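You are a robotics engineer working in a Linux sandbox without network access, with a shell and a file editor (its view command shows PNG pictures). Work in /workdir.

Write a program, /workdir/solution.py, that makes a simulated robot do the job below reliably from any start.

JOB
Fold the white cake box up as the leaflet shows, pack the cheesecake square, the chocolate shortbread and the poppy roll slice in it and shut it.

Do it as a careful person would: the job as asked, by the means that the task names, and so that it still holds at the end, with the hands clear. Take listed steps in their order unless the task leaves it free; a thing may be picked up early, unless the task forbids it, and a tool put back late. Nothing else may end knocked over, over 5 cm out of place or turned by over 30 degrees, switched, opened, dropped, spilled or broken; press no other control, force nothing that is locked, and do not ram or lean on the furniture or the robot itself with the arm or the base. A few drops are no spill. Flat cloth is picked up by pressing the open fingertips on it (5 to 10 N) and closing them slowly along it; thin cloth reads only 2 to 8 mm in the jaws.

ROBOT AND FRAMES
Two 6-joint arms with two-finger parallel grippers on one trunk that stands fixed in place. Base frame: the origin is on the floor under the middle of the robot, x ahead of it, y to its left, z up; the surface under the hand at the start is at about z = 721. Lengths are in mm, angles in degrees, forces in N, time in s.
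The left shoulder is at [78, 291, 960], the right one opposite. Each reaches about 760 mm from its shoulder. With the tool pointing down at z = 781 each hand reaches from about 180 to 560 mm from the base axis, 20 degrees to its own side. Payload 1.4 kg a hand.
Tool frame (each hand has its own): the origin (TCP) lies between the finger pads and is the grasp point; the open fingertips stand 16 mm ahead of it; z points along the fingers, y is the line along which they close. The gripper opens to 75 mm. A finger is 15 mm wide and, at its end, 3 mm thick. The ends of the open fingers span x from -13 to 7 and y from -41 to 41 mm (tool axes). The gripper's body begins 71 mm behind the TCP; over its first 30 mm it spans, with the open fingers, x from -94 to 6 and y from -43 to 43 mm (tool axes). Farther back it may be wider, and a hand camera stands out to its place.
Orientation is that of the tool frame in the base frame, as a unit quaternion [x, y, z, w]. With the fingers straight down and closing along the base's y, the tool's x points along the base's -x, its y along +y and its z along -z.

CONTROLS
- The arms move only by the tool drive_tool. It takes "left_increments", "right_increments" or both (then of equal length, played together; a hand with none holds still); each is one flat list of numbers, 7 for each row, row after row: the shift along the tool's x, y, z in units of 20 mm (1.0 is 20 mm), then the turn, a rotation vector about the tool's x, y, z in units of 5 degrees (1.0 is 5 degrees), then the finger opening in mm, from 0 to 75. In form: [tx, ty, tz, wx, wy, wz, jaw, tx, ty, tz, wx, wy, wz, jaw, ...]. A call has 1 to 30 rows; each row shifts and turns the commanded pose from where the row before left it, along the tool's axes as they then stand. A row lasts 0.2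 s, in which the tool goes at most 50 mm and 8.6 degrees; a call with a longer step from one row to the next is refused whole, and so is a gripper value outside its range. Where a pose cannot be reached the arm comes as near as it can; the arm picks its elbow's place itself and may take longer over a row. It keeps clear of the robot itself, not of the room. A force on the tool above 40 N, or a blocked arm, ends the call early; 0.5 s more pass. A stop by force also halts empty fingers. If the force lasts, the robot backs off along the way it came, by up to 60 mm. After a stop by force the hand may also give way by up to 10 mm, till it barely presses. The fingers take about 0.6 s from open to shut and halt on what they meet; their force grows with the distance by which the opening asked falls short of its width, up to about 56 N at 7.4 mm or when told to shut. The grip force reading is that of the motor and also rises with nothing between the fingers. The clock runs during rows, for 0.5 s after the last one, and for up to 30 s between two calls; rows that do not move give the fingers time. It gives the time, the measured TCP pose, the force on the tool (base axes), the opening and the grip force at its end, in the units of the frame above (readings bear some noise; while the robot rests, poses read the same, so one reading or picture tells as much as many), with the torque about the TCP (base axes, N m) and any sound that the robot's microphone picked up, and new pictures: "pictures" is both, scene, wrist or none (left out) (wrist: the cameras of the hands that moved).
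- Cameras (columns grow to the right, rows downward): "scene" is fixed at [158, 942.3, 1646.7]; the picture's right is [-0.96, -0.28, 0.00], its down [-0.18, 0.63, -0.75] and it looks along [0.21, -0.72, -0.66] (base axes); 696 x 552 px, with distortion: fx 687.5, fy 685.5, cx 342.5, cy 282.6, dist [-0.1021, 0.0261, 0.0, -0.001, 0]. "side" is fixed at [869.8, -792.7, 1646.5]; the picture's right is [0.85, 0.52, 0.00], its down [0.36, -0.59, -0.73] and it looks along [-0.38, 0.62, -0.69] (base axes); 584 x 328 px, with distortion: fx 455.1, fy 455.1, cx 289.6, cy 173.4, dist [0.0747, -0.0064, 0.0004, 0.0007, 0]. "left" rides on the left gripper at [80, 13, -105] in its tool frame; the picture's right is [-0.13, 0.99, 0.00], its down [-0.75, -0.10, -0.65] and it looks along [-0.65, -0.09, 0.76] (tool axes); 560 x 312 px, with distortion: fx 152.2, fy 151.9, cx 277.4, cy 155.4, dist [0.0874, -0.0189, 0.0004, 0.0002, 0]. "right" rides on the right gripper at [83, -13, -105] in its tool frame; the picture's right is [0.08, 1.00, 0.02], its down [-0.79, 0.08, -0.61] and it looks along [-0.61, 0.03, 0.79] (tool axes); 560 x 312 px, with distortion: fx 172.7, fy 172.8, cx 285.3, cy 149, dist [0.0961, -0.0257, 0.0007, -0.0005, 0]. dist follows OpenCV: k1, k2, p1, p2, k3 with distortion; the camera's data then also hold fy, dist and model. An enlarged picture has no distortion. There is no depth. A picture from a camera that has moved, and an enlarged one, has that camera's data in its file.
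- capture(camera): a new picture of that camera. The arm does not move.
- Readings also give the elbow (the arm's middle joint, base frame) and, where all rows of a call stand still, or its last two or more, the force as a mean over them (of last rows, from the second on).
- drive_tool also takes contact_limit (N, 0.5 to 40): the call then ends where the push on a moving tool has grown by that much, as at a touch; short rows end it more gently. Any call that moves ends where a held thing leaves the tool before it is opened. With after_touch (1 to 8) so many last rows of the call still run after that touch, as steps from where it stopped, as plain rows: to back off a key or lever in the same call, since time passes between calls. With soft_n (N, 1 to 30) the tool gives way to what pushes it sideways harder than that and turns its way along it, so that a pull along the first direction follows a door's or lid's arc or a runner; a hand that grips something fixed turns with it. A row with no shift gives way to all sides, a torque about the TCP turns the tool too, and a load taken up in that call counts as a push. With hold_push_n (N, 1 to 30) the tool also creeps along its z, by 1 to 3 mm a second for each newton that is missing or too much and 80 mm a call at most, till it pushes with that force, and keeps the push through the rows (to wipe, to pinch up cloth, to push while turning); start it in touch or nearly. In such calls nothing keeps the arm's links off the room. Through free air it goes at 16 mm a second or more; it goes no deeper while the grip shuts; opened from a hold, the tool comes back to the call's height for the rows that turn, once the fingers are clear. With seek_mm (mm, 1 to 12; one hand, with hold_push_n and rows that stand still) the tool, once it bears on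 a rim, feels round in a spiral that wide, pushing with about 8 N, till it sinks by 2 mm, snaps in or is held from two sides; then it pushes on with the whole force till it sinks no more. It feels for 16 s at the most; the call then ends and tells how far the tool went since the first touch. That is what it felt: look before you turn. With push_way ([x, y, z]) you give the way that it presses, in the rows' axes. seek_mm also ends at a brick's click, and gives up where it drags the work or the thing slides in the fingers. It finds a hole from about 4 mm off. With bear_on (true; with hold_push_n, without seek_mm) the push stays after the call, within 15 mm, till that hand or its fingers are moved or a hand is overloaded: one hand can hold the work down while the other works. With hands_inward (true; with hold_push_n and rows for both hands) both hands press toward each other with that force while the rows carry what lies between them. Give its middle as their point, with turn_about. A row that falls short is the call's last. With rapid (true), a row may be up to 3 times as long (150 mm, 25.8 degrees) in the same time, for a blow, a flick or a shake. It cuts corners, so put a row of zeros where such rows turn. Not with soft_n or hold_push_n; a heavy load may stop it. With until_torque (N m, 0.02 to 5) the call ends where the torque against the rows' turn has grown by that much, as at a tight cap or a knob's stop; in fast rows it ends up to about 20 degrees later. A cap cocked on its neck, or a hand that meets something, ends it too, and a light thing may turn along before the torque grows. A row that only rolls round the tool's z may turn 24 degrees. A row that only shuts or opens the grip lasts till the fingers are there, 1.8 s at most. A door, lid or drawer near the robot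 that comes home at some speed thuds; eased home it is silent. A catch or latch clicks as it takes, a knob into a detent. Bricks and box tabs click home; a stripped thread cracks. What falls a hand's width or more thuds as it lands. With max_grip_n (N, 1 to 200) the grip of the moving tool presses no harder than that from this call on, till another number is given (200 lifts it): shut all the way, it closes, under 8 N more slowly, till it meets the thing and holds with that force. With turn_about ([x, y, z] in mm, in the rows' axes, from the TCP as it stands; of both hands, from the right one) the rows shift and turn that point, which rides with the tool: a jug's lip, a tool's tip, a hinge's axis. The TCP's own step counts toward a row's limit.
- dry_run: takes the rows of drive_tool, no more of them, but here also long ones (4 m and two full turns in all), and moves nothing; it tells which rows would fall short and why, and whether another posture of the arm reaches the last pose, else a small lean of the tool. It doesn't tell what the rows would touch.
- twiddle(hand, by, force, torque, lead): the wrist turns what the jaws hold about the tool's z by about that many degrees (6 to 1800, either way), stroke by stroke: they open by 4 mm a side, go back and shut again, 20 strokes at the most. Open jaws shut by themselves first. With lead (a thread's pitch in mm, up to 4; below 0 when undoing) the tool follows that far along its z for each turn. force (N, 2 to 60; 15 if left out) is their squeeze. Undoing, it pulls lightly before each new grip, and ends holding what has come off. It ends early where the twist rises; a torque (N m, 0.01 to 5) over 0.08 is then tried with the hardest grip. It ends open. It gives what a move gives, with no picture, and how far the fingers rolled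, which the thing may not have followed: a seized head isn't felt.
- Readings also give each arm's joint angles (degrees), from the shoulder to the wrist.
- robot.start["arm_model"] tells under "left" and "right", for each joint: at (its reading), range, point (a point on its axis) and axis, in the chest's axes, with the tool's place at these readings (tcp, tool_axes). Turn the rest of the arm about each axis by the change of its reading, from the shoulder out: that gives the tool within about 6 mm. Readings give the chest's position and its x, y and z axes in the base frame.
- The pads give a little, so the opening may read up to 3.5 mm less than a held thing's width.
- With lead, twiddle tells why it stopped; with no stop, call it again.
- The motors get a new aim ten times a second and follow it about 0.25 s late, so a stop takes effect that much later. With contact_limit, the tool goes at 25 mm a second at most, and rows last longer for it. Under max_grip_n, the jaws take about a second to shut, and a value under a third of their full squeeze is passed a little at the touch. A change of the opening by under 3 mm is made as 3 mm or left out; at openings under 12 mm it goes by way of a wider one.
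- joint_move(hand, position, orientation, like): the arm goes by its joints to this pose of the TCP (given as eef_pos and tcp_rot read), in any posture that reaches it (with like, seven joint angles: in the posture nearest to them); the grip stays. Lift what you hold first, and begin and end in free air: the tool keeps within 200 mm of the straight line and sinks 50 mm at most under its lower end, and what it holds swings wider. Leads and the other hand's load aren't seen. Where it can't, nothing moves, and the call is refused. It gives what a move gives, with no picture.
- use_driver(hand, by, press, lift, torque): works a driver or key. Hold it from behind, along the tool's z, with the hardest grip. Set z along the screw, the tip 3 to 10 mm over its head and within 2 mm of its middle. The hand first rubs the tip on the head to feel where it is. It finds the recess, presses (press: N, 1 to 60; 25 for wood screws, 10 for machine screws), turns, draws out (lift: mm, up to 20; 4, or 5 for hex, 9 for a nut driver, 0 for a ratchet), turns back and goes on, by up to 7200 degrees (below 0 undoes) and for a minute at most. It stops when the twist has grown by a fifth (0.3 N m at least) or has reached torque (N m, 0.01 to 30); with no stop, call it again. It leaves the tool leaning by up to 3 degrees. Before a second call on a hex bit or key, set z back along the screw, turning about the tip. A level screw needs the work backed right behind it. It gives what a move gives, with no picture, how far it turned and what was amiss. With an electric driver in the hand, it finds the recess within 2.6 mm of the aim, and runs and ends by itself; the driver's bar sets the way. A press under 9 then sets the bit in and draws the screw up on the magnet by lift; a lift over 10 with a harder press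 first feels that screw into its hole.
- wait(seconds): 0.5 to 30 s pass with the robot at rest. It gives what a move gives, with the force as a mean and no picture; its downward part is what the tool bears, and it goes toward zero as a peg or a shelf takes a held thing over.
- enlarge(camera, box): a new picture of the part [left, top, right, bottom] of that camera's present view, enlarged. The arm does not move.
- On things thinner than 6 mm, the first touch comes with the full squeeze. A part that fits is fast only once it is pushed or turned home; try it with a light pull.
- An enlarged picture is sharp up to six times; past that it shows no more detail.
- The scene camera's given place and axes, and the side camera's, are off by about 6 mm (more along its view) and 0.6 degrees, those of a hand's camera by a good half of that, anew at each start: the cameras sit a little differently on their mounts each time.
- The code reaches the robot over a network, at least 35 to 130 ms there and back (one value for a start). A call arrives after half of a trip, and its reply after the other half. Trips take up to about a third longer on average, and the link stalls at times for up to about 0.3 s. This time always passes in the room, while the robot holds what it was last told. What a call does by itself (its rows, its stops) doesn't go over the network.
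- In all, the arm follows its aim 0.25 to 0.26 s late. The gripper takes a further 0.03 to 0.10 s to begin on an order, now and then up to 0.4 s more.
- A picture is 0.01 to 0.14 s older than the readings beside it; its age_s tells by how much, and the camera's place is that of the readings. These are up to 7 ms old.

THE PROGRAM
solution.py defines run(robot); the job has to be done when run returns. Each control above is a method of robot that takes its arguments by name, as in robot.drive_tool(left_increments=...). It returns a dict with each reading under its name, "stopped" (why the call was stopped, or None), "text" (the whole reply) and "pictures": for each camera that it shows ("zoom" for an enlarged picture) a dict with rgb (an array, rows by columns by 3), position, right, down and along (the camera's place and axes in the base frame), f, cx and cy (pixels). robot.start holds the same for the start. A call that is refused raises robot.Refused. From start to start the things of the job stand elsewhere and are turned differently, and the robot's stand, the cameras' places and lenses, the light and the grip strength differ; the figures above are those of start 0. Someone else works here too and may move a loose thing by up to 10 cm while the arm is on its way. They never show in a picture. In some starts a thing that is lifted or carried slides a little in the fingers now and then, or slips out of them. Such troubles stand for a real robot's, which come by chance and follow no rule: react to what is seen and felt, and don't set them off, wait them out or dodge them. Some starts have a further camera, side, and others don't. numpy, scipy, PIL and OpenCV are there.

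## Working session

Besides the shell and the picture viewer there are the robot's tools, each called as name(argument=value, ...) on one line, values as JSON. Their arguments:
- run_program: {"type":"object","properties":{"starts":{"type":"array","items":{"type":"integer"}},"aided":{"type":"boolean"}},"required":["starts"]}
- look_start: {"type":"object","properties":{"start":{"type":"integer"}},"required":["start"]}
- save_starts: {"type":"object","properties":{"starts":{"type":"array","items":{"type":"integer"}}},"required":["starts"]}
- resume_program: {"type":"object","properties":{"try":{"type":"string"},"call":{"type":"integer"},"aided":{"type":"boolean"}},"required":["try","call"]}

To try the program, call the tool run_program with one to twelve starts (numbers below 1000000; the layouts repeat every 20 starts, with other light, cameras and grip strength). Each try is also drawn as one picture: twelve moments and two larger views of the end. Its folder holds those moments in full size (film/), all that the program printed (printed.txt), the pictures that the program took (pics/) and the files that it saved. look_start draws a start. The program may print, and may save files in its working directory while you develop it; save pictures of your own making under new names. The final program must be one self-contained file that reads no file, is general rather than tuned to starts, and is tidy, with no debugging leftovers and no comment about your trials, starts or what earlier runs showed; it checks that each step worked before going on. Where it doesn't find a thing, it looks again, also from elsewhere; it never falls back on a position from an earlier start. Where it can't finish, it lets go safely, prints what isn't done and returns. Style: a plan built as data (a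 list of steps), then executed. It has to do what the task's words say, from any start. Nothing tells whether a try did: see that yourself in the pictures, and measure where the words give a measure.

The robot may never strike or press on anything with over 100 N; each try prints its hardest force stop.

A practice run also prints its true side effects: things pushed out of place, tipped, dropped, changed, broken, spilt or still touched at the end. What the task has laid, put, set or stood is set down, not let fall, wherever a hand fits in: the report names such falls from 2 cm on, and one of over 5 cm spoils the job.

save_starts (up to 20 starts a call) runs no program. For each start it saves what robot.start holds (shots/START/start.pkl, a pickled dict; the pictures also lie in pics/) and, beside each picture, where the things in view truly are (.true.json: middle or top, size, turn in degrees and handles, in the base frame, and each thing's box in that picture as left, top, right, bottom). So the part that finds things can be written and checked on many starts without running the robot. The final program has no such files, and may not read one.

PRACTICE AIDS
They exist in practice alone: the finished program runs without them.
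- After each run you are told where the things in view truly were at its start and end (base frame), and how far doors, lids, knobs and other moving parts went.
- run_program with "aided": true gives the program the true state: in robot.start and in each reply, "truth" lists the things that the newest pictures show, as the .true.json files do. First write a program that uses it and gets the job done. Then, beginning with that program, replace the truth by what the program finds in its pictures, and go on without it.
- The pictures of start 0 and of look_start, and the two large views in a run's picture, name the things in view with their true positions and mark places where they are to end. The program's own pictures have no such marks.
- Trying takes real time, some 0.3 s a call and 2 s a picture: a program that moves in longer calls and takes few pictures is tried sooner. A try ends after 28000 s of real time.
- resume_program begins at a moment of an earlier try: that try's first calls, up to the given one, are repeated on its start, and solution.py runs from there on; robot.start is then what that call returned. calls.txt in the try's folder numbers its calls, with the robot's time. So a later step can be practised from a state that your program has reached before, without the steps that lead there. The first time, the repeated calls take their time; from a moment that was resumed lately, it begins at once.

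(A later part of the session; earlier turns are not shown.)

```bash
cd /workdir && cat src/50_view.py src/52_eyes.py src/54_room.py src/56_look.py
```

```text
# ---------------------------------------------------------------- pictures

CELL = 4.                                           # millimetres to a cell of the table's map
GROUND = np.stack(np.meshgrid(np.arange(0, 860, CELL), np.arange(-700, 760, CELL), [0.], indexing="ij"), -1)[:, :, 0]
WIDEST = 3.2                                        # squared tangent up to which the lens model holds


def cells(points):
    """The map's indices under some points."""
    index = np.clip(np.rint((points - GROUND[0, 0])[..., :2] / CELL), 0, np.array(GROUND.shape[:2]) - 1)
    return tuple(np.moveaxis(index.astype(int), -1, 0))


def disc(radius):
    return cv2.getStructuringElement(cv2.MORPH_ELLIPSE, (2 * int(radius) + 1,) * 2)


def best_steps(strength, reach, least):
    """Where along each profile (half pixels apart) the likeliest step is, and if there is one."""
    offsets = (np.arange(strength.shape[1]) - (strength.shape[1] - 1) / 2) / 2
    peak = (strength >= np.roll(strength, 1, 1)) & (strength >= np.roll(strength, -1, 1)) & (strength > least)
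    merit = (peak * np.minimum(strength, 3 * least) * np.exp(-(offsets / reach) ** 2))[:, 1:-1]
    i, j = np.arange(len(merit)), merit.argmax(1) + 1
    a, b, c = strength[i, j - 1], strength[i, j], strength[i, j + 1]
    return offsets[j] + (a - c) / np.minimum(a - 2 * b + c, -1e-3) / 4, merit.max(1) > 0


class View:
    """A picture and the place that it was taken from.

    Its layers are brightness and tone. Tone is red against blue: 0 on the table, 1 on white
    card, and far more on anything baked."""

    def __init__(self, picture, table, arm=None):
        self.rgb = np.asarray(picture["rgb"])
        self.f, self.c = vec(picture["f"], picture.get("fy", picture["f"])), vec(picture["cx"], picture["cy"])
        self.lens = np.array(picture.get("dist", np.zeros(5)), float)
        axes = np.array([picture["right"], picture["down"], picture["along"]]).T
        self.T = self.given = pose(picture["position"], Rotation.from_matrix(axes).as_matrix())
        self.arm = arm
        if arm:
            self.posture = arm.q, arm.way, arm.push
            self.mount = inv(arm.fk(arm.q)) @ self.given
            self.T = self.place(arm.errors)
        logs = np.log(cv2.GaussianBlur(self.rgb.astype(np.float32), (0, 0), .7) + 8)
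        light, warmth = logs.mean(2), logs[..., 0] - logs[..., 2]
        self.layers = np.dstack([light, *(f(warmth, disc(3)) for f in (cv2.erode, cv2.dilate)),
                                 cv2.erode(light, disc(3))])
        samples, seen = self.read(GROUND[30:160:2, 50:-50:2] + table * Z)
        bright, cool, warm, darkest = samples[seen].T if seen.any() else self.layers.reshape(-1, 4).T
        white = np.percentile(bright, 75)
        rim = (darkest > white - .7) & (warm - cool > .12) & (warm - cool < .7)
        cool, warm = (np.median(cool[rim]), np.median(warm[rim])) if rim.sum() > 8 else (-.2, .1)
        self.tones = cool, warm
        self.layers = np.float32(np.dstack([light - white, (warmth - cool) / (warm - cool)]))

    def place(self, errors):
        q, way, push = self.posture
        return self.arm.fk(q + self.arm.bend(q, way, errors, push)) @ twist(errors[6:12], self.mount[:3, 3]) @ self.mount

    def sway(self):
        """The camera's shift and turn for a unit of each of the arm's errors."""
        here = inv(self.place(self.arm.errors))
        moves = [self.place(self.arm.errors + step) @ here for step in .01 * np.eye(len(Arm.PRIOR))]
        return np.array([np.r_[T[:3, 3], rotvec(T[:3, :3])] for T in moves]).T / .01

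    def project(self, points):
        """Pixels, and whether they are in the picture."""
        p = (points - self.T[:3, 3]) @ self.T[:3, :3]
        x, y = np.moveaxis(p[..., :2] / np.maximum(p[..., 2:], 1), -1, 0)
        r = np.minimum(x * x + y * y, WIDEST)
        k1, k2, p1, p2 = self.lens[:4]
        grow = 1 + r * (k1 + k2 * r) + 2 * (p1 * y + p2 * x)
        pixels = np.stack([x * grow + p2 * r, y * grow + p1 * r], -1) * self.f + self.c
        size = np.array(self.rgb.shape[1::-1])
        return pixels, (p[..., 2] > 15) & (r < WIDEST) & (np.abs(pixels - size / 2) < size / 2 - 3).all(-1)

    def sample(self, pixels):
        return np.stack([map_coordinates(layer, np.moveaxis(pixels, -1, 0), order=1, mode="nearest")
                         for layer in self.layers.T], -1)

    def read(self, points):
        pixels, seen = self.project(points)
        return self.sample(pixels), seen

    def kinds(self, points):
        """Whether table, something white or something baked is seen in line with some points."""
        samples, seen = self.read(points)
        light, tone = np.moveaxis(samples, -1, 0)
        lit = seen & (light > -1.1)
        return np.array([lit & (tone > -.7) & (tone < .45), lit & (tone > .55) & (tone < 2), seen & (tone > 2)])

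    def profiles(self, pixels, normals, reach):
        steps = np.arange(-reach - 1, reach + 1.1, .5)
        return np.moveaxis(self.sample(pixels[:, None] + steps[:, None] * normals[:, None]), -1, 0)

    def leverage(self, points, normals):
        """Pixels along the normals for each millimetre that the points shift."""
        moved = self.project(points[:, None] + np.r_[np.zeros((1, 3)), np.eye(3) / 10])[0]
        return 10 * np.einsum("nij,nj->ni", moved[:, 1:] - moved[:, :1], normals)

    def match(self, box, reach, names=NAMES):
        """The box's edge points that are in sight, and how far off they are found in the picture."""
        eye = self.T[:3, 3]
        folds = np.array([box.folds[name] for name in NAMES])
        use = np.isin(EDGES.panel, [NAMES.index(n) for n in names]) & (EDGES.cut | (folds[EDGES.panel] > 40))
        panel, point, out, cut = (column[use] for column in EDGES)
        frames = np.array([box.frame(name) for name in NAMES])[panel]
        points = np.einsum("nij,nj->ni", frames[:, :3, :3], point) + frames[:, :3, 3]
        out, face = np.einsum("nij,nj->ni", frames[:, :3, :3], out), frames[:, :3, 2]
        across = np.cross(points - eye, np.cross(face, out))
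        across /= np.linalg.norm(across, axis=1)[:, None]
        slant = (across * out).sum(1)
        across *= np.sign(slant)[:, None]
        points = points + CARD / 2 * np.where(cut[:, None], np.sign((across * face).sum(1))[:, None] * face, across)
        pixels, seen = self.project(points)
        along = self.project(points + np.cross(face, out))[0] - pixels
        normals = along[:, ::-1] * [1, -1] / (np.linalg.norm(along, axis=1)[:, None] + 1e-9)
        normals *= np.sign(((self.project(points + across)[0] - pixels) * normals).sum(1))[:, None]
        inside, outside = (box.sight(eye, points + side * across) for side in (-3, 4))
        inside[panel, np.arange(len(panel))] = np.nan
        seen &= ~(inside > 6).any(0) & ~(outside > -8).any(0)
        rim = np.isnan(outside).all(0)
        light, tone = self.profiles(pixels, normals, reach)
        seen &= light[:, light.shape[1] // 2 - 4:][:, :9].max(1) > -1.3
        lit, tone = light > -1.3, np.clip(tone, -.3, 1.3)
        fall = (tone[:, :-4] - tone[:, 4:]) * lit[:, :-4] * lit[:, 4:]
        step = np.abs(light[:, :-4] - light[:, 4:]) * lit[:, :-4] * lit[:, 4:] * 3 * (reach < 5)
        offsets, found = best_steps(np.where(rim[:, None], fall, step), reach, .2)
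        return Match(*(column[seen] for column in (panel, points, normals, rim, offsets, found)))


Match = namedtuple("Match", "panel points normals rim offsets found")


# ---------------------------------------------------------------- finding the box

def search(views, box, turns, reach):
    """The shift and turn of the box that best cover what is white and leave the table bare."""
    half = int(380 / CELL)
    cloud, centre = box.cloud(), box.T[:3, 3]
    layer = np.rint((cloud[:, 2] - centre[2]) / 17)
    maps = {}
    for k in np.unique(layer[layer < 5]):
        table, white, _ = sum(view.kinds(GROUND + (centre[2] + 17 * k) * Z) * 1. for view in views)
        maps[k] = np.float32((white / 2 - table) / np.maximum(1, table + white))
    near = np.linalg.norm((GROUND - centre)[..., :2], axis=-1)
    found = []
    for angle in turns:
        spots, score = np.rint((cloud - centre) @ rot(Z, angle).T / CELL).astype(int)[:, :2] + half, 0
        for k, evidence in maps.items():
            shape = np.zeros((2 * half + 1,) * 2, np.float32)
            shape[tuple(spots[layer == k].T)] = 1
            shape = cv2.morphologyEx(shape, cv2.MORPH_CLOSE, np.ones((5, 5)))
            if k == 0:
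                shape = 2 * shape - cv2.erode(shape, disc(6)) - cv2.dilate(shape, disc(5))
            score = score + cv2.filter2D(evidence, -1, shape, borderType=cv2.BORDER_CONSTANT)
        score = np.where(near < reach, score, -np.inf)
        found.append((score.max(), angle, GROUND.reshape(-1, 3)[score.argmax()]))
    _, angle, spot = max(found, key=lambda f: f[0])
    return box.moved(pose(spot + centre[2] * Z, rot(Z, angle) @ box.T[:3, :3]))


def fit(views, box, doubts, reaches, arms=()):
    """Fit the box's place and the doubtful folds to its edges; with arms, their errors too.

    Gives the box and how sure it is: the standard errors of x, y, z, turn and those folds."""
    names, n = list(doubts), len(Arm.PRIOR)
    own = 5 + len(names)
    first = own + n * len(arms)
    spread = np.r_[30, 30, 10 if arms else .01, 8, list(doubts.values()), .5, np.tile(Arm.SPREAD, len(arms)),
                   np.ravel([np.repeat([.6, .1] if view.arm else [15, 1.5], 3) for view in views])]
    x = np.zeros(len(spread))
    x[own:first] = np.ravel([arm.errors - Arm.PRIOR for arm in arms])
    sways = [view.sway() if view.arm in arms else None for view in views]

    def adopt():
        for i, arm in enumerate(arms):
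            arm.errors = Arm.PRIOR + x[own + n * i:][:n]
        for view, jitter in zip(views, x[first:].reshape(-1, 6)):
            T = view.place(view.arm.errors) if view.arm else view.given
            view.T = twist(jitter, T[:3, 3]) @ T
        return Box(pose(box.T[:3, 3] + x[:3], rot(Z, x[3]) @ box.T[:3, :3]), {
            **box.folds, **{name: max(0., box.folds[name] + dx) for name, dx in zip(names, x[4:])}})

    def turning(point, axis):
        return np.radians(np.r_[np.cross(point, axis), axis])

    for reach in reaches:
        shape, rows, misses = adopt(), [], []
        hinges = [turning(shape.at(name, *PANELS[name].hinge), shape.frame(name)[:3, :3] @ PANELS[name].axis)
                  for name in names]
        moves = np.array([*np.eye(6)[:3], turning(shape.T[:3, 3], Z), *hinges]).T
        for k, view in enumerate(views):
            found = view.match(shape, reach)
            panel, points, normals, rim, offsets, _ = (column[found.found] for column in found)
            pull = view.leverage(points, normals)
            pull = np.c_[pull, np.cross(points, pull)]
            J = np.zeros((len(pull), len(x)))
            J[:, :own - 1], J[:, own - 1] = pull @ moves, rim
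            for i, name in enumerate(names):
                J[:, 4 + i] *= np.isin(panel, [NAMES.index(member) for member in family(name)])
            if view.arm in arms:
                J[:, own + n * arms.index(view.arm):][:, :n] = -pull @ sways[k]
            J[:, first + 6 * k:][:, :6] = -pull @ np.array(
                [*np.eye(6)[:3], *(turning(view.T[:3, 3], axis) for axis in np.eye(3))]).T
            rows.append(J)
            misses.append(offsets - x[own - 1] * rim)
        J, miss, step, scale = np.vstack(rows), np.hstack(misses), np.zeros(len(x)), max(.8, reach / 3.5)
        for _ in range(4):
            weight = (scale + (miss - J @ step) ** 2 / scale) ** -2
            H = J.T @ (J * weight[:, None]) + np.diag(spread ** -2)
            step = np.linalg.solve(H, J.T @ (weight * miss) - x / spread ** 2)
        x += step
    return adopt(), np.sqrt(np.diag(np.linalg.inv(H)))[:own - 1]


def support(views, box, names=NAMES):
    """The share of the edge points in sight that are found where the box has them, and their number."""
    good = np.hstack([m.found & (np.abs(m.offsets) < 1.3) for m in (view.match(box, 2, names) for view in views)])
    return good.sum() / max(1, len(good)), good.sum()


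def find_blank(views, arms, table):
    """The flat blank, whichever way round it fits better, while the arms' errors are unknown."""
    def fitted(guess):
        for arm in arms:
            arm.errors = Arm.PRIOR
        return fit(views, guess, {}, (24, 18, 12, 8, 5, 3, 2), arms)[0]

    first = search(views, Box(pose([350, 0, table + CARD / 2])), range(-90, 90, 4), 600)
    second = search(views, first, range(168, 193, 4), 300)
    return fitted(max(first, second, key=lambda guess: support(views, fitted(guess))[1]))


# ---------------------------------------------------------------- the table and the pastries

TALL = 290.                                         # taken for the height of what can't be seen past
PASTRIES = ("chocolate shortbread", "cheesecake square", "poppy roll slice")

Pastry = namedtuple("Pastry", "foot yaw width height corners")


def footprint(points):
    """The cells of the map under a cloud of points."""
    marks = np.zeros(GROUND.shape[:2], np.uint8)
    marks[cells(points)] = 1
    return cv2.morphologyEx(marks, cv2.MORPH_CLOSE, np.ones((5, 5))) > 0


def votes(views, z):
    """For each cell at some height: how many views see table, white and baked things there."""
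    return sum(view.kinds(GROUND + z * Z) * 1 for view in views)


def chart_room(views, table, covered):
    """For each cell: how far it lies from the table's near edge, and how high things may stand on it.

    Whatever stands on a cell is lower than any ray that passes over it and ends on the table."""
    blue, white, baked = votes(views, table)
    framed = sum(view.project(GROUND + table * Z)[1] * 1 for view in views)
    bare = np.uint8(blue >= np.maximum(np.clip((white + baked) / 2, 1, 3), framed / 5))
    bare = cv2.morphologyEx(bare, cv2.MORPH_OPEN, disc(2))
    patches = cv2.connectedComponents(cv2.morphologyEx(bare | covered, cv2.MORPH_CLOSE, disc(2)))[1]
    clear = patches == np.median(patches[covered])
    seen = clear & (bare > 0)
    front = GROUND[seen.argmax(0), np.arange(seen.shape[1])][seen.any(0)]
    pairs = np.random.default_rng(0).choice(front, (200, 2))
    origin, inward = max(((a, unit(np.cross(b - a, Z))) for a, b in pairs if b[1] > a[1]),
                         key=lambda line: (np.abs((front - line[0]) @ line[1]) < 5).sum())
    depth, along = (GROUND - origin) @ inward, GROUND @ np.cross(Z, inward)
    ends = np.percentile(along[seen & (np.abs(depth - 90) < 80)], (.3, 99.7))
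    beyond = np.abs(along - np.clip(along, *ends))
    heights = np.full(bare.shape, TALL, np.float32)
    for height in (110, 80, 55, 35, 20, 10):
        heights[votes(views, table + height)[0] >= 2] = height
    heights[clear | (depth < 12)] = 0
    heights = cv2.medianBlur(cv2.morphologyEx(heights, cv2.MORPH_OPEN, disc(2)), 5)
    return depth, np.where((beyond > 8) & ~covered, np.minimum(60 + beyond, TALL), heights)


def prism(pastry):
    angles = pastry.yaw + (np.arange(pastry.corners) + .5) * 360 / pastry.corners
    ring = np.c_[cosd(angles), sind(angles), 0 * angles] * pastry.width / 2 / cosd(180 / pastry.corners)
    return pastry.foot + np.r_[ring, ring + pastry.height * Z]


def fit_pastry(views, guess, spread):
    """Fit place, turn, width and height to the outline; gives the share of it that then fits."""
    def shaped(x):
        return Pastry(guess.foot + [*x[:2], 0], *(guess[1:4] + x[2:]), guess.corners)

    x, spread = np.zeros(5), np.array(spread, float)
    for reach in (10, 7, 5, 3, 2):
        corners, rows, misses, count = prism(shaped(x)), [np.zeros((0, 5))], [[]], 0
        moves = np.stack([prism(shaped(x + step)) - corners for step in np.eye(5)], -1)
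        for view in views:
            pixels, seen = view.project(corners)
            if not seen.all():
                continue
            hull = cv2.convexHull(np.float32(pixels), returnPoints=False)[:, 0]
            sides = pixels[np.roll(hull, -1)] - pixels[hull]
            lengths = np.linalg.norm(sides, axis=1)
            at = np.interp((np.arange(48) + .5) / 48 * lengths.sum(), np.r_[0, lengths.cumsum()], np.arange(len(hull) + 1))
            side, share = at.astype(int), (at % 1)[:, None]
            mix = np.eye(len(corners))[hull[side]] * (1 - share) + np.eye(len(corners))[np.roll(hull, -1)[side]] * share
            normals = sides[side, ::-1] * [1, -1] / lengths[side, None]
            light, tone = view.profiles(mix @ pixels, normals, reach)
            tone = np.clip(tone, 1, 3.5)
            offsets, found = best_steps((tone[:, :-4] - tone[:, 4:]) * (light[:, 4:] > -1.3), reach, .5)
            rows.append(np.einsum("ni,nc,cij->nj", view.leverage(mix @ corners, normals), mix, moves)[found])
            misses.append(offsets[found] - .5)
            count += (found | (light[:, -1] > -1.3)).sum()
        J, miss, scale = np.vstack(rows), np.hstack(misses), max(1, reach / 2.5)
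        weight = (scale + miss ** 2 / scale) ** -2
        x += np.linalg.solve(J.T @ (J * weight[:, None]) + np.diag(spread ** -2), J.T @ (weight * miss) - x / spread ** 2)
    return shaped(x), (np.abs(miss) < 1.2).sum() / max(count, 30)


def find_pastries(views, table, where):
    """The pastries that lie on some cells of the map, by name."""
    blue, white, baked = votes(views, table + 12)
    evidence = np.float32(where & (baked > 1.5 * (blue + white)))
    evidence, found = cv2.filter2D(evidence, -1, np.float32(disc(6) / disc(6).sum())), []
    while evidence.max() > .55 and len(found) < 12:
        foot = GROUND.reshape(-1, 3)[cv2.blur(evidence, (3, 3)).argmax()] + (table + 1) * Z
        evidence[np.linalg.norm((GROUND - foot)[..., :2], axis=-1) < 46] = 0
        near = sorted((view for view in views if view.kinds(foot[None] + 12 * Z)[2]),
                      key=lambda view: np.linalg.norm(view.T[:3, 3] - foot))[:8]
        pastry, share = max((fit_pastry(near, Pastry(foot, yaw, 53., 22., corners), (15, 15, 25, 3, 2))
                             for yaw, corners in ((0, 20), (0, 4), (30, 4), (60, 4))), key=lambda f: f[1])
        top = pastry.foot + pastry.height * Z + np.mgrid[-15:16:6, -15:16:6, :1].reshape(3, -1).T
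        if share > .55:
            found.append((share, np.median([view.read(top)[0][:, 0] for view in near]), pastry))
    note("pastries", [(round(s, 2), round(float(l), 2), p.corners) for s, l, p in found])
    return {PASTRIES[2 if pastry.corners > 4 else int(light > -1.35)]: pastry
            for _, light, pastry in sorted(found, key=lambda f: f[0])}


# ---------------------------------------------------------------- looking

class Eyes:
    """Keeps track of the box and of what stands round it."""

    def __init__(self, rig):
        self.rig, self.box = rig, None
        self.views = [View(picture, rig.table, rig.arms.get(camera))
                      for camera, picture in rig.robot.start["pictures"].items()]

    def snap(self, camera):
        reply = self.rig.robot.capture(camera=camera)
        return View(reply["pictures"][camera], self.rig.table, self.rig.arms.get(camera))

    def overview(self):
        """Pictures of the whole table from both hands."""
        rig, views = self.rig, []
        for hand in sorted(HANDS, key=lambda h: rig.arms[h].side * rig.arms[h].goal[1, 3]):
            arm = rig.arms[hand]
            rig.park(rig.other(hand))
            rig.travel(hand, placed([290, 70 * arm.side, rig.table + 215], downward(180, 8)), 75)
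            views.append(self.snap(hand))
            rig.park(hand)
            views.append(self.snap(hand))
        return views

    def chart(self):
        self.bare, self.before, heights = chart_room(self.views, self.rig.table, footprint(self.box.cloud()))
        self.heights = heights
        spots, heights = GROUND[::3, ::3] + self.rig.table * Z, heights[::3, ::3]
        self.rig.things = cKDTree(np.vstack([(spots + np.minimum(z, heights)[..., None] * Z)[heights > z - 20]
                                             for z in np.arange(20, TALL + 20, 20)]))

    def stances(self, hand, count):
        """Postures from which pictures of the blank tell most about an arm's errors."""
        rig, arm, random = self.rig, self.rig.arms[hand], np.random.default_rng(1)
        probe, choices = copy(next(view for view in self.views if view.arm is arm)), []
        outline, beside = apply(self.box.T, EDGES.point[EDGES.cut]), rig.body(rig.other(hand))
        for _ in range(3000):
            tip = self.box.at("base", *random.uniform([-140, -350, 65], [140, 200, 170]))
            T = placed(tip, turn(random.uniform(-.65, .65, 3) * [1, 1, 0]) @ downward(random.uniform(0, 360)))
            q, spare = arm.ik(T)
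            if spare < 12 or len(choices) >= 12 * count:
                continue
            balls, probe.posture = arm.balls(q, 75), (q, 0., FREE)
            probe.T = T @ probe.mount
            pixels, seen = probe.project(outline)
            if (np.mean(seen & (pixels[:, 1] < probe.c[1] + 10)) > .4 and rig.shelf_gap(balls) > 25
                    and rig.room_gap(balls) > 45 and gap(balls, beside) > 45):
                sway = probe.sway()
                sway = np.r_[sway[:3] - skew(tip) @ sway[3:], 300 * sway[3:]]
                choices.append((T, q, np.c_[sway, np.eye(6)[:, :3], np.r_[np.cross(Z, tip), 300 * Z] / 57]))
        doubt, chosen = np.diag(np.r_[Arm.SPREAD, 5, 5, 5, .5] ** 2), []
        for _ in range(min(count, len(choices))):
            gains = [np.linalg.det(np.eye(6) + J @ doubt @ J.T) for _, _, J in choices]
            chosen.append(choices.pop(int(np.argmax(gains))))
            J = chosen[-1][2]
            doubt = np.linalg.inv(np.linalg.inv(doubt) + J.T @ J)
        while chosen:
            yield chosen.pop(int(np.argmin([np.abs(q - arm.q).sum() for _, q, _ in chosen])))[0]

    def survey(self):
        """Find the flat blank, and learn the arms' errors from its known outline."""
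        rig, arms = self.rig, list(self.rig.arms.values())
        self.views += self.overview()
        self.box = find_blank(self.views, arms, rig.table)
        rig.table = self.box.T[2, 3] - CARD / 2
        self.chart()
        for hand in HANDS:
            for T in self.stances(hand, 10):
                if rig.route(hand, T) is not None:
                    rig.travel(hand, T)
                    self.views.append(self.snap(hand))
            rig.park(hand)
        self.box = fit(self.views, self.box, {}, (12, 8, 5, 3, 2, 2), arms)[0]
        rig.table = self.box.T[2, 3] - CARD / 2
        self.chart()
```

```bash
cd /workdir && cat src/60_fold.py
```

```text
# ---------------------------------------------------------------- folding

HEEL = -6.                                          # tool x of the fingertip's blunt corner
PRESS = 16.                                         # newtons that pin the card down
CREASE_TIME = 5.                                    # seconds for a held fold to take its set

Option = namedtuple("Option", "hand poses jaw detail")


def rest_after(angle):
    """The angle to which a crease springs back."""
    return max(0., .62 * (angle - 13))


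def width_of(name):
    """Distance from a panel's crease to its free edge."""
    panel = PANELS[name]
    return ((panel.outline - panel.hinge) @ np.cross(Z, panel.axis)).max()


def shut_to(angle):
    """The box in its own frame, with the back wall upright and the lid at an angle."""
    return FLAT.folded({"back wall": 90, "lid": angle})


class Folder:
    """The moves that fold the box."""

    def __init__(self, rig, eyes):
        self.rig, self.eyes = rig, eyes

    @property
    def box(self):
        return self.eyes.box

    def ranked(self, options, enough=25.):
        """The options that the arms can reach as (merit, option, balls), the best first."""
        found = []
        for i, option in enumerate(options):
            spare = self.rig.arms[option.hand].spare(option.poses)
            if spare > 5:
                balls = self.rig.sweep(option.hand, option.poses, option.jaw)
                over = (balls[0][:, FINGERS:, 2] - balls[1][FINGERS:]).min() - self.rig.table
                merit = min(spare, self.rig.shelf_gap(balls), over, enough) - 1e-4 * i
                found.append((merit, option, balls))
        return sorted((f for f in found if f[0] > 5), key=lambda f: -f[0])

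    def choose(self, options, enough=25.):
        found = self.ranked(options, enough)
        if not found:
            raise Failure("it is out of reach")
        merit, option, balls = found[0]
        note("choose", merit, option.hand, option.detail)
        other = self.rig.other(option.hand)
        if gap(balls, self.rig.body(other)) < 3 * ARM_GAP:
            self.rig.park(other)
        return option

    def choose_pair(self, firsts, seconds):
        """An option of each list, such that the two arms keep clear of each other."""
        best, most = None, 5
        seconds = self.ranked(seconds)
        for merit, first, balls in self.ranked(firsts)[:25]:
            for worth, second, others in seconds:
                if min(merit, worth) <= most:
                    break
                if second.hand != first.hand:
                    score = min(merit, worth, 5 + (gap(balls, others) - ARM_GAP) / 2)
                    if score > most:
                        best, most = (first, second), score
        if best is None:
            raise Failure("there is no room for both hands")
        note("pair", most, [(o.hand, o.detail) for o in best])
        return best

    def holds(self, spots, box=None):
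        """Ways to press the open fingertips on one of some flat spots of the box."""
        cloud = (box or self.box).cloud()
        standing = cKDTree(np.r_[cloud[cloud[:, 2] > self.rig.table + 8], np.zeros((1, 3))])
        for spot, hand, pitch, azimuth in product(spots, HANDS, (-15, 0, -30, -45, 15), range(0, 360, 20)):
            T = self.box.T @ placed([*spot, CARD / 2], downward(azimuth, pitch), (HEEL * np.sign(pitch), 0, 16))
            poses = [T, raised(T, 75)]
            if self.rig.arms[hand].spare(poses) > 10:
                p, r = self.rig.sweep(hand, poses, 50)
                if (standing.query(p)[0] - r).min() > 8:
                    yield Option(hand, poses, 50, (spot, azimuth, pitch))

    def hold(self, option, force):
        hand, (T, above, *_), jaw, _ = option
        self.rig.travel(hand, above, jaw)
        self.rig.move(hand, raised(T, 12), raised(T, 4), raised(T, -2))
        self.rig.move(hand, T, push=wrench(T, (TIP, -force * Z)))

    def let_go(self, hand):
        T = self.rig.arms[hand].goal
        self.rig.move(hand, T)
        self.rig.move(hand, raised(T, 8), raised(T, 75))

    def edge_options(self, name, places, tilts, pitches=(20, 14, 27, 9)):
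        """Ways to set the jaws across a crease that lies on the table."""
        panel = PANELS[name]
        out = np.cross(Z, panel.axis)
        for pitch, along, hand, way in product(pitches, places, HANDS, (1, -1)):
            H = self.box.T @ pose(panel.hinge + along * panel.axis, rot(Z, heading(out)))
            R = downward(90 * way, pitch)
            poses = [H @ placed(p, rot(-Y, tilt) @ R) for p, tilt in tilts]
            yield Option(hand, poses, 75, (along, way, pitch))

    def edge_frame(self, name, option):
        """The crease's frame (x outward, z up), the tool's turn in it, and the outer finger."""
        panel, (along, way, pitch) = PANELS[name], option.detail
        H = self.box.T @ pose(panel.hinge + along * panel.axis, rot(Z, heading(np.cross(Z, panel.axis))))
        return H, downward(90 * way, pitch), way

    def prise(self, name, length, fold, places):
        """Lift a lying panel: one fingertip pins the card down, the other pad rolls the edge up."""
        rig = self.rig
        roll = 24 if fold < 1.5 and name != "wall top" else 40
        option = self.choose(self.edge_options(
            name, places, (((25, 0, 0), -5), ((25, 0, 70), -5), ((10, 0, 25), roll))))
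        hand, arm = option.hand, rig.arms[option.hand]
        H, R, way = self.edge_frame(name, option)
        reach, height = length * cosd(fold), length * sind(fold)

        def finger(width):
            return vec(HEEL, way * width / 2, 16)

        def stance(point, tilt, at):
            return H @ placed(point, rot(-Y, tilt) @ R, at)

        outer, inner, inward = finger(73), finger(-73), -H[:3, 0]
        rig.travel(hand, stance([reach + 9, 0, 65], -5, outer), 73)
        rig.move(hand, stance([reach + 9, 0, 12], -5, outer))
        rig.move(hand, stance([reach + 9, 0, -2], -5, outer), step=5)
        goal = reach - 3
        for _ in range(4):
            T = stance([goal, 0, -2], -5, outer)
            rig.move(hand, T, step=3, push=wrench(T, (outer, inward - Z)))
            short = apply(inv(H) @ arm.pose, outer)[0] - (reach - 2)
            if short < 0:
                break
            goal -= short + 2
        T = stance(apply(inv(H) @ arm.pose, outer) * [1, 1, 0] - 2 * Z, -1.2, outer)
        rig.move(hand, T, swing=2, push=wrench(T, (outer, inward - 2 * Z)))
        rig.move(hand, T, push=wrench(T, (outer, inward - 2 * Z), (inner, -PRESS * Z)))
        rig.jaws(hand, 67)
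        pin = apply(inv(H) @ arm.pose, finger(-arm.width)) * [1, 1, 0]
        behind, ways = arm.width - reach, []
        for angle in np.arange(fold + 4, 100, 4):
            edge = vec(behind + length * cosd(angle), length * sind(angle))
            width = np.sqrt(edge @ edge - height ** 2)
            tilt = heading(edge) - heading((width, height))
            if tilt <= roll:
                T = stance(pin, tilt - 1.2, finger(-width))
                ways.append(Way(T, min(67, width - 2), wrench(T, (finger(-width), -PRESS * Z))))
        rig.play({hand: ways})
        rig.wait(2)
        T = stance(pin, 5, finger(-75))
        rig.play({hand: ways[::-2] + rig.line(hand, T, jaw=75, after=ways[0])})
        rig.move(hand, raised(T, 8), raised(T, 65))

    def stand(self, name, target):
        """Gather a half-raised wall into the jaws and crease it well past upright."""
        rig, fold = self.rig, self.box.folds[name]
        option = self.choose(self.edge_options(
            name, (0, 50, -50), (((30, 0, 4), 0), ((25, 0, 80), 0), ((0, 0, 6), target - 90))))
        hand, arm = option.hand, rig.arms[option.hand]
        H, R, way = self.edge_frame(name, option)
        heel = vec(HEEL, 0, 16)

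        def astride(width, height):
            return H @ placed([width / 2 - width / 7, 0, height], R, heel)

        wide = min(75, WALL * cosd(fold) + 30)
        rig.travel(hand, astride(wide, 75), wide)
        rig.move(hand, astride(wide, 15), astride(wide, 4))
        rig.play({hand: [Way(astride(w, 4), w, FREE) for w in (*np.linspace(wide, 0, 12), 0, 0)]})
        T = H @ about(np.zeros(3), rot(-Y, target - 90)) @ inv(H) @ astride(
            0, max(3, apply(inv(H) @ arm.pose, heel)[2]))
        rig.move(hand, T, swing=4, push=wrench(T, (TIP, -3 * Z)))
        rig.wait(2)
        rig.move(hand, astride(0, 5))
        rig.play({hand: [Way(astride(w, 6), w, FREE) for w in (15, 30, 45)]})
        rig.move(hand, astride(45, 75))

    def overfold(self, name, force, angle=150):
        """Lean a standing wall in by its top and press it over, so that it springs back to upright."""
        rig, fold, reach = self.rig, self.box.folds[name], width_of(name) - 13
        option = self.choose(self.edge_options(
            name, (0, 50, -50), (((12, 0, 38), 0), ((12, 0, 80), 0), ((-25, 0, 30), 40), ((-38, 0, 14), 40)),
            (0, 12, -12, 24, -24)))
        hand = option.hand
        H, R, way = self.edge_frame(name, option)

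        def on(angle, width, push=0., outer=True):
            at = vec(HEEL * np.sign(option.detail[2]), outer * way * width / 2, 16)
            T = H @ placed([reach * cosd(angle), 0, reach * sind(angle)], rot(-Y, np.clip(angle - 90, 0, 40)) @ R, at)
            return Way(T, width, wrench(T, (at, -push * Z)))

        first = on(fold, 40, outer=False)
        rig.travel(hand, raised(first.pose, 40), 40)
        rig.move(hand, first.pose, step=12)
        rig.follow(hand, on(fold + 8, 0), on(fold + 8, 0), on(90, 0), on(110, 0, 1), on(130, 0, 4), swing=6)
        rig.follow(hand, on(134, 14, 6), on(134, 14, 6))
        rig.follow(hand, on(142, 14, force), on(angle, 14, force), step=3)
        rig.wait(CREASE_TIME)
        last = on(90, 36, outer=False)
        rig.follow(hand, on(136, 14, 6), on(130, 0, 4), on(130, 0, 4), on(110, 0, 1), on(92, 0), last, swing=7)
        rig.move(hand, raised(last.pose, 40))

    def pinches(self, name, grasps, legs, leads=(0, 2, 4), flips=(1, -1)):
        """Ways to hold a panel by its faces while the box goes through some legs of shapes.

        A grasp is a point of the panel and the direction in which the fingers point there.
        With a lead, the closing jaws gather the panel into a later shape of the first leg."""
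        frames = [shape.frame(name) for leg in legs for shape in leg]
        ends = np.cumsum([len(leg) for leg in legs])
        for lead, (point, direction), hand, flip in product(leads, grasps, HANDS, flips):
            z = vec(cosd(direction), sind(direction), 0)
            arc = [F @ placed([*point, 0], np.c_[np.cross(flip * Z, z), flip * Z, z]) for F in frames[lead:]]
            first = placed(legs[0][0].at(name, *point), arc[0][:3, :3], (0, -flip * min(12, 4 * lead), 16))
            yield Option(hand, [backed(first, 55), first, *arc], 56, (ends - lead, direction, flip, lead))

    def crease(self, option, meanwhile=None):
        """Pinch a free panel, lead it through its legs, letting each fold set, and let go."""
        rig, (hand, (above, first, *arc), jaw, (ends, *_)) = self.rig, option
        rig.travel(hand, above, jaw)
        rig.move(hand, first, step=12)
        rig.follow(hand, Way(arc[0], 0), Way(arc[0], 0), Way(arc[0], 0))
        if meanwhile:
            meanwhile()
        for a, b in zip((1, *ends), ends):
            rig.move(hand, *arc[a:b], swing=7)
            if b < len(arc):
                rig.wait(CREASE_TIME)
        rig.jaws(hand, 36)
        rig.move(hand, backed(rig.arms[hand].goal, 55))

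    def ear(self, g, end, spots):
        name = f"{ENDS[g]} {end} ear"
        y = PANELS[name].hinge[1]
        keen, legs = g if y > 0 else -g, self.box.legs({name: 160}, {name: 96})
        options = [option for flip, leans in ((keen, (0, 15, -12)), (-keen, (15, 6, 25))) for option in self.pinches(
            name, [((121 * g, y + 44 * np.sign(y)), 90 + 90 * g + keen * lean) for lean in leans], legs, flips=[flip])]
        work, hold = self.choose_pair(options, self.holds(spots))
        self.hold(hold, 12)
        self.crease(work)
        self.let_go(hold.hand)

    def behind(self, detail, point, tilt, width=0.):
        """The tool leaning back over the lid, with its upper fingertip at a point of the box."""
        azimuth, pitch = detail
        at = (HEEL * np.sign(pitch), -cosd(azimuth) * width / 2, 16)
        return Way(self.box.T @ placed(point, rot(X, tilt) @ downward(azimuth, pitch), at), width)

    def back(self, reach, onward):
        """Tip the box so that a finger gets under the lid, and push lid and back wall upright."""
        rig = self.rig

        def ways(detail):
            under = [self.behind(detail, [0, -reach - y, z], 45) for y, z in ((62, 85), (42, 14), (0, 10))]
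            up = [self.behind(detail, FLAT.folded({"back wall": a, "lid": 12}).at("lid", 0, -reach, -4), np.clip(95 - a, 20, 45))
                  for a in range(10, 91, 10)]
            return under, up, [self.behind(detail, *knot) for knot in onward]

        options = [Option(hand, [w.pose for part in ways(detail) for w in part], 0, detail)
                   for hand in HANDS for detail in product((180, 0), (0, -15, 15, -30, 30))]
        work, hold = self.choose_pair(options, self.handles(["front wall"], (0, 50, -50), (0, TIPPED), 3))
        hand, (under, up, rest) = work.hand, ways(work.detail)
        _, _, level, tipped, _ = hold.poses
        self.seize(hold)
        rig.travel(hand, under[0].pose, 0)
        rig.follow(hand, under[1], step=20)
        rig.move(hold.hand, tipped, swing=3)
        rig.follow(hand, under[2], up[0], step=15)
        rig.move(hold.hand, level, swing=3, push=wrench(level, (TIP, -6 * Z)))
        rig.follow(hand, *up[1:], step=20)
        rig.wait(CREASE_TIME)
        self.release(hold)
        return hand, rest

    def raise_back(self):
        hand, down = self.back(333, [(FLAT.folded({"back wall": a}).at("lid", 0, -333, -4), np.clip(95 - a, 20, 45))
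                                     for a in (85, 70, 55, 40, 28)])
        self.rig.follow(hand, *down, step=20)
        self.rig.move(hand, backed(down[-1].pose, 50))

    def lay_lid(self):
        option = self.choose([o._replace(poses=[o.poses[0], raised(o.poses[0], 170)])
                              for o in self.holds([(0, -215)], self.box.folded({"back wall": 0}))])
        self.hold(option, 4)
        self.rig.wait(CREASE_TIME)
        self.let_go(option.hand)

    def lower_lid(self):
        hand, over = self.back(293, [(shut_to(lid).at("lid", 0, -141.6 - s, -3), tilt, width) for lid, s, tilt, width in (
            (22, 130, 22, 0), (34, 108, 27, 20), (46, 86, 33, 45), (55, 70, 39, 65), (61, 58, 44, 75))])
        block = self.ranked([Option(self.rig.other(hand), [self.box.T @ placed(p, rot(-X, 52) @ downward(*detail))
                                                           for p in ([0, 135, 70], [0, 110, 22], [0, 94, 22])], 0, detail)
                             for detail in product((180, 0), (0, -15, 15, -30, 30))])[0][1]
        DBG['on']=True
        self.rig.travel(block.hand, block.poses[0], 0)
        self.rig.move(block.hand, *block.poses[1:])
        for w in over: self.rig.follow(hand, w, step=10); peek(hand)
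        self.rig.move(block.hand, backed(block.poses[1], 70))
        return hand

    def tuck(self, hand):
        """One fingertip leads the lid down while the other bends the flap in behind the front wall."""
        rig = self.rig

        def ways(azimuth, pitch):
            def way(back, front):
                span = front - back
                width = np.linalg.norm(span)
                at = (HEEL * np.sign(pitch), cosd(azimuth) * width / 2, 16)
                return Way(self.box.T @ placed(back, rot(X, heading(span[1:])) @ downward(azimuth, pitch), at), width)

            def across(lid, ahead, below, lift=0):
                shape = shut_to(lid)
                return way(shape.at("lid", 0, -282, -1) + lift * Z, shape.at("lid", 0, -313.6) + [0, ahead, lift - below])

            return [across(*knot) for knot in ((66, 42, 22, 50), (66, 42, 22), (69, 25, 22), (69, -7, 22),
                                               (80, -8, 21), (82, 2, 5), (84, -10, 0), (90, -10, 0))]

        option = self.ranked([Option(hand, [w.pose for w in ways(*detail)], 60, detail)
                              for detail in product((180, 0), (0, -15, 15, -30, 30))])[0][1]
        path = ways(*option.detail)
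        rig.travel(hand, path[0].pose, path[0].jaw)
        rig.follow(hand, *path[1:3], step=8)
        rear = rig.other(hand)
        rig.follow(rear, *(self.behind((180, 0), p, 44) for p in ([0, -35, 98], [0, -108, 70], [0, -105, 40], [0, -92, 40])))
        peek(hand)
        for i in (3, 4): path[i] = path[i]._replace(push=wrench(path[i].pose, (TIP, -1.5 * self.box.T[:3, 1])))
        for w in path[3:]: rig.follow(hand, w, step=5); peek(hand)
        T = path[-1].pose
        rig.move(hand, T, push=wrench(T, (TIP, -2 * Z)))
        rig.wait(2 * CREASE_TIME)
        self.let_go(hand)

    def slide(self, target):
        """Drag the flat blank under the fingertips."""
        rig, shift = self.rig, target @ inv(self.box.T)
        options = [Option(hand, [T, raised(T, 75), shift @ T, raised(shift @ T, 75)], 75, (y, azimuth, pitch))
                   for y, pitch, hand, azimuth in product((-50, 0, 50, -200), (0, -15, -30), HANDS, range(0, 360, 30))
                   for T in [self.box.T @ placed([0, y, CARD / 2], downward(azimuth, pitch), (-HEEL, 0, 16))]]
        option = self.choose(options, 15)
        hand, T = option.hand, option.poses[2]
        self.hold(option, 7)
        rig.move(hand, T, step=10, swing=2,
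                 push=wrench(T, (TIP, 2.5 * unit(T[:3, 3] - option.poses[0][:3, 3]) - 7 * Z)))
        self.let_go(hand)

    def handles(self, names, places, leans, lift):
        """Ways to take a standing wall from above, lift the box by it and lean it as given."""
        for name, pitch, along, hand, way in product(names, (0, -15, 15, -30, -42), places, HANDS, (1, -1)):
            H, R, _ = self.edge_frame(name, Option(hand, [], 0, (along, way, pitch)))
            out = WALL * cosd(min(90, self.box.folds[name] + leans[0])) / 2
            frames = [H @ pose(np.zeros(3), rot(Y, lean)) for lean in leans]
            held = [F @ placed([0, 0, 18], R) for F in frames]
            yield Option(hand, [*(frames[0] @ placed([out, 0, z], R) for z in (73, 18)), *held, raised(held[0], lift)],
                         44, (name, pitch, along, way))

    def seize(self, option):
        hand, (above, first, T, *_), jaw, _ = option
        self.rig.travel(hand, above, jaw)
        self.rig.move(hand, first, step=14)
        self.rig.play({hand: [Way(blend(first, T, s), jaw * (1 - s), FREE) for s in (.3, .6, 1, 1, 1)]})

    def release(self, option):
        hand, (above, first, *_), jaw, _ = option
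        T = self.rig.arms[hand].goal
        self.rig.move(hand, T)
        self.rig.play({hand: [Way(blend(T, first, s), jaw * s, FREE) for s in (.3, .6, 1, 1)]})
        self.rig.move(hand, above)

    def carry(self, target, names):
        """Move the box along the table by one of its standing walls."""
        shift = target @ inv(self.box.T)
        option = self.choose([o._replace(poses=[*o.poses, *(shift @ T for T in o.poses)]) for name in names
                              for o in self.handles([name], (0, 50, -50), [90 - self.box.folds[name]], 3)], 15)
        self.seize(option)
        self.rig.move(option.hand, option.poses[3], option.poses[7], option.poses[6], step=10, swing=2)
        self.release(option._replace(poses=option.poses[4:]))

    def front(self):
        """Raise the front wall, roll the inner wall over the ears and squeeze its tabs home."""
        rig, box = self.rig, self.box

        def bent(*angles):
            return Box(np.eye(4)).folded(dict(zip(("front wall", "wall top", "inner wall"), angles)))

        def ways(azimuth, pitch):
            def way(point, tilt, width, up=0.):
                at = (HEEL * np.sign(pitch), cosd(azimuth) * width / 2, 16 - up)
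                return Way(box.T @ placed(point, rot(-X, tilt) @ downward(azimuth, pitch), at), width)

            under = [way([0, 210, z], 40, 0) for z in (60, 12, 2)]
            up = [way(bent(*a).at("inner wall", 0, 194, -4), 40, 0, 15) for a in ((5, 2, 2), (15, 7, 7), (30, 10, 10))]
            up += [way(bent(*a).at("inner wall", 0, 182, -3), 40, width) for a, width in (((56, 8, 8), 30), ((80, 7, 7), 56))]
            roll = []
            for angles, height, clear in ROLL:
                shape = bent(*angles)
                inner = shape.at("inner wall", 0, 183, -1)
                span = shape.at("front wall", 0, 89.6 + height, -1 - clear) - inner
                roll.append(way(inner, np.clip(-heading(span[1:]), 0, 38) * (sum(angles) < 250), np.linalg.norm(span)))
            return under, up, roll

        options = [Option(hand, [w.pose for part in ways(*detail) for w in part], 50, detail)
                   for hand in HANDS for detail in product((180, 0), (0, -15, 15, -30, 30))]
        work, hold = self.choose_pair(options, self.handles(("near side", "far side"), (0, 40, -40, 70, -70), (3, -2), 35))
        hand, (under, up, roll) = work.hand, ways(*work.detail)
        _, _, leaning, upright, lifted = hold.poses
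        down = wrench(leaning, (TIP, -15 * Z))
        self.seize(hold)
        rig.travel(hand, under[0].pose, 0)
        rig.follow(hand, *under[1:], step=20)
        rig.move(hold.hand, lifted, step=10)
        rig.follow(hand, up[0])
        rig.follow(hold.hand, Way(leaning, 0))
        rig.move(hold.hand, leaning, push=down)
        rig.follow(hand, *up[1:])
        rig.move(hold.hand, upright, push=down)
        rig.follow(hand, *roll, step=5, swing=3)
        self.latch(hand, downward(*work.detail), HEEL * np.sign(work.detail[1]))
        self.release(hold)

    def latch(self, hand, R, corner):
        """Squeeze the tabs along the base, then slide the inner wall down till they click."""
        rig, arm = self.rig, self.rig.arms[hand]

        def astride(height, width, jaw=None):
            return Way(self.box.T @ placed([0, 90.5 - width / 2, height], R, (corner, 0, 16)), width if jaw is None else jaw)

        rig.heard = ""
        for height, rise in ((12, 6), (8, 12), (5, 18)):
            rig.follow(hand, astride(height, 22))
            rig.follow(hand, astride(height + rise / 2, 12), *[astride(height + rise, 7, 0)] * 3)
            if arm.width < 8.5:
                rig.jaws(hand, 0, max_grip_n=8)
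                T = astride(5, 7).pose
                rig.move(hand, T, push=wrench(T, (TIP, -13 * Z)))
                rig.move(hand, T)
            rig.play({hand: [astride(8, 22)] * 3}, max_grip_n=200)
            if "click" in rig.heard:
                break
        rig.move(hand, astride(75, 22).pose)


ROLL = (((90, 40, 13), 44, 4), ((90, 75, 13), 34, 4), ((90, 92, 28), 24, 3), ((90, 92, 55), 20, 2))
TIPPED = 12
```

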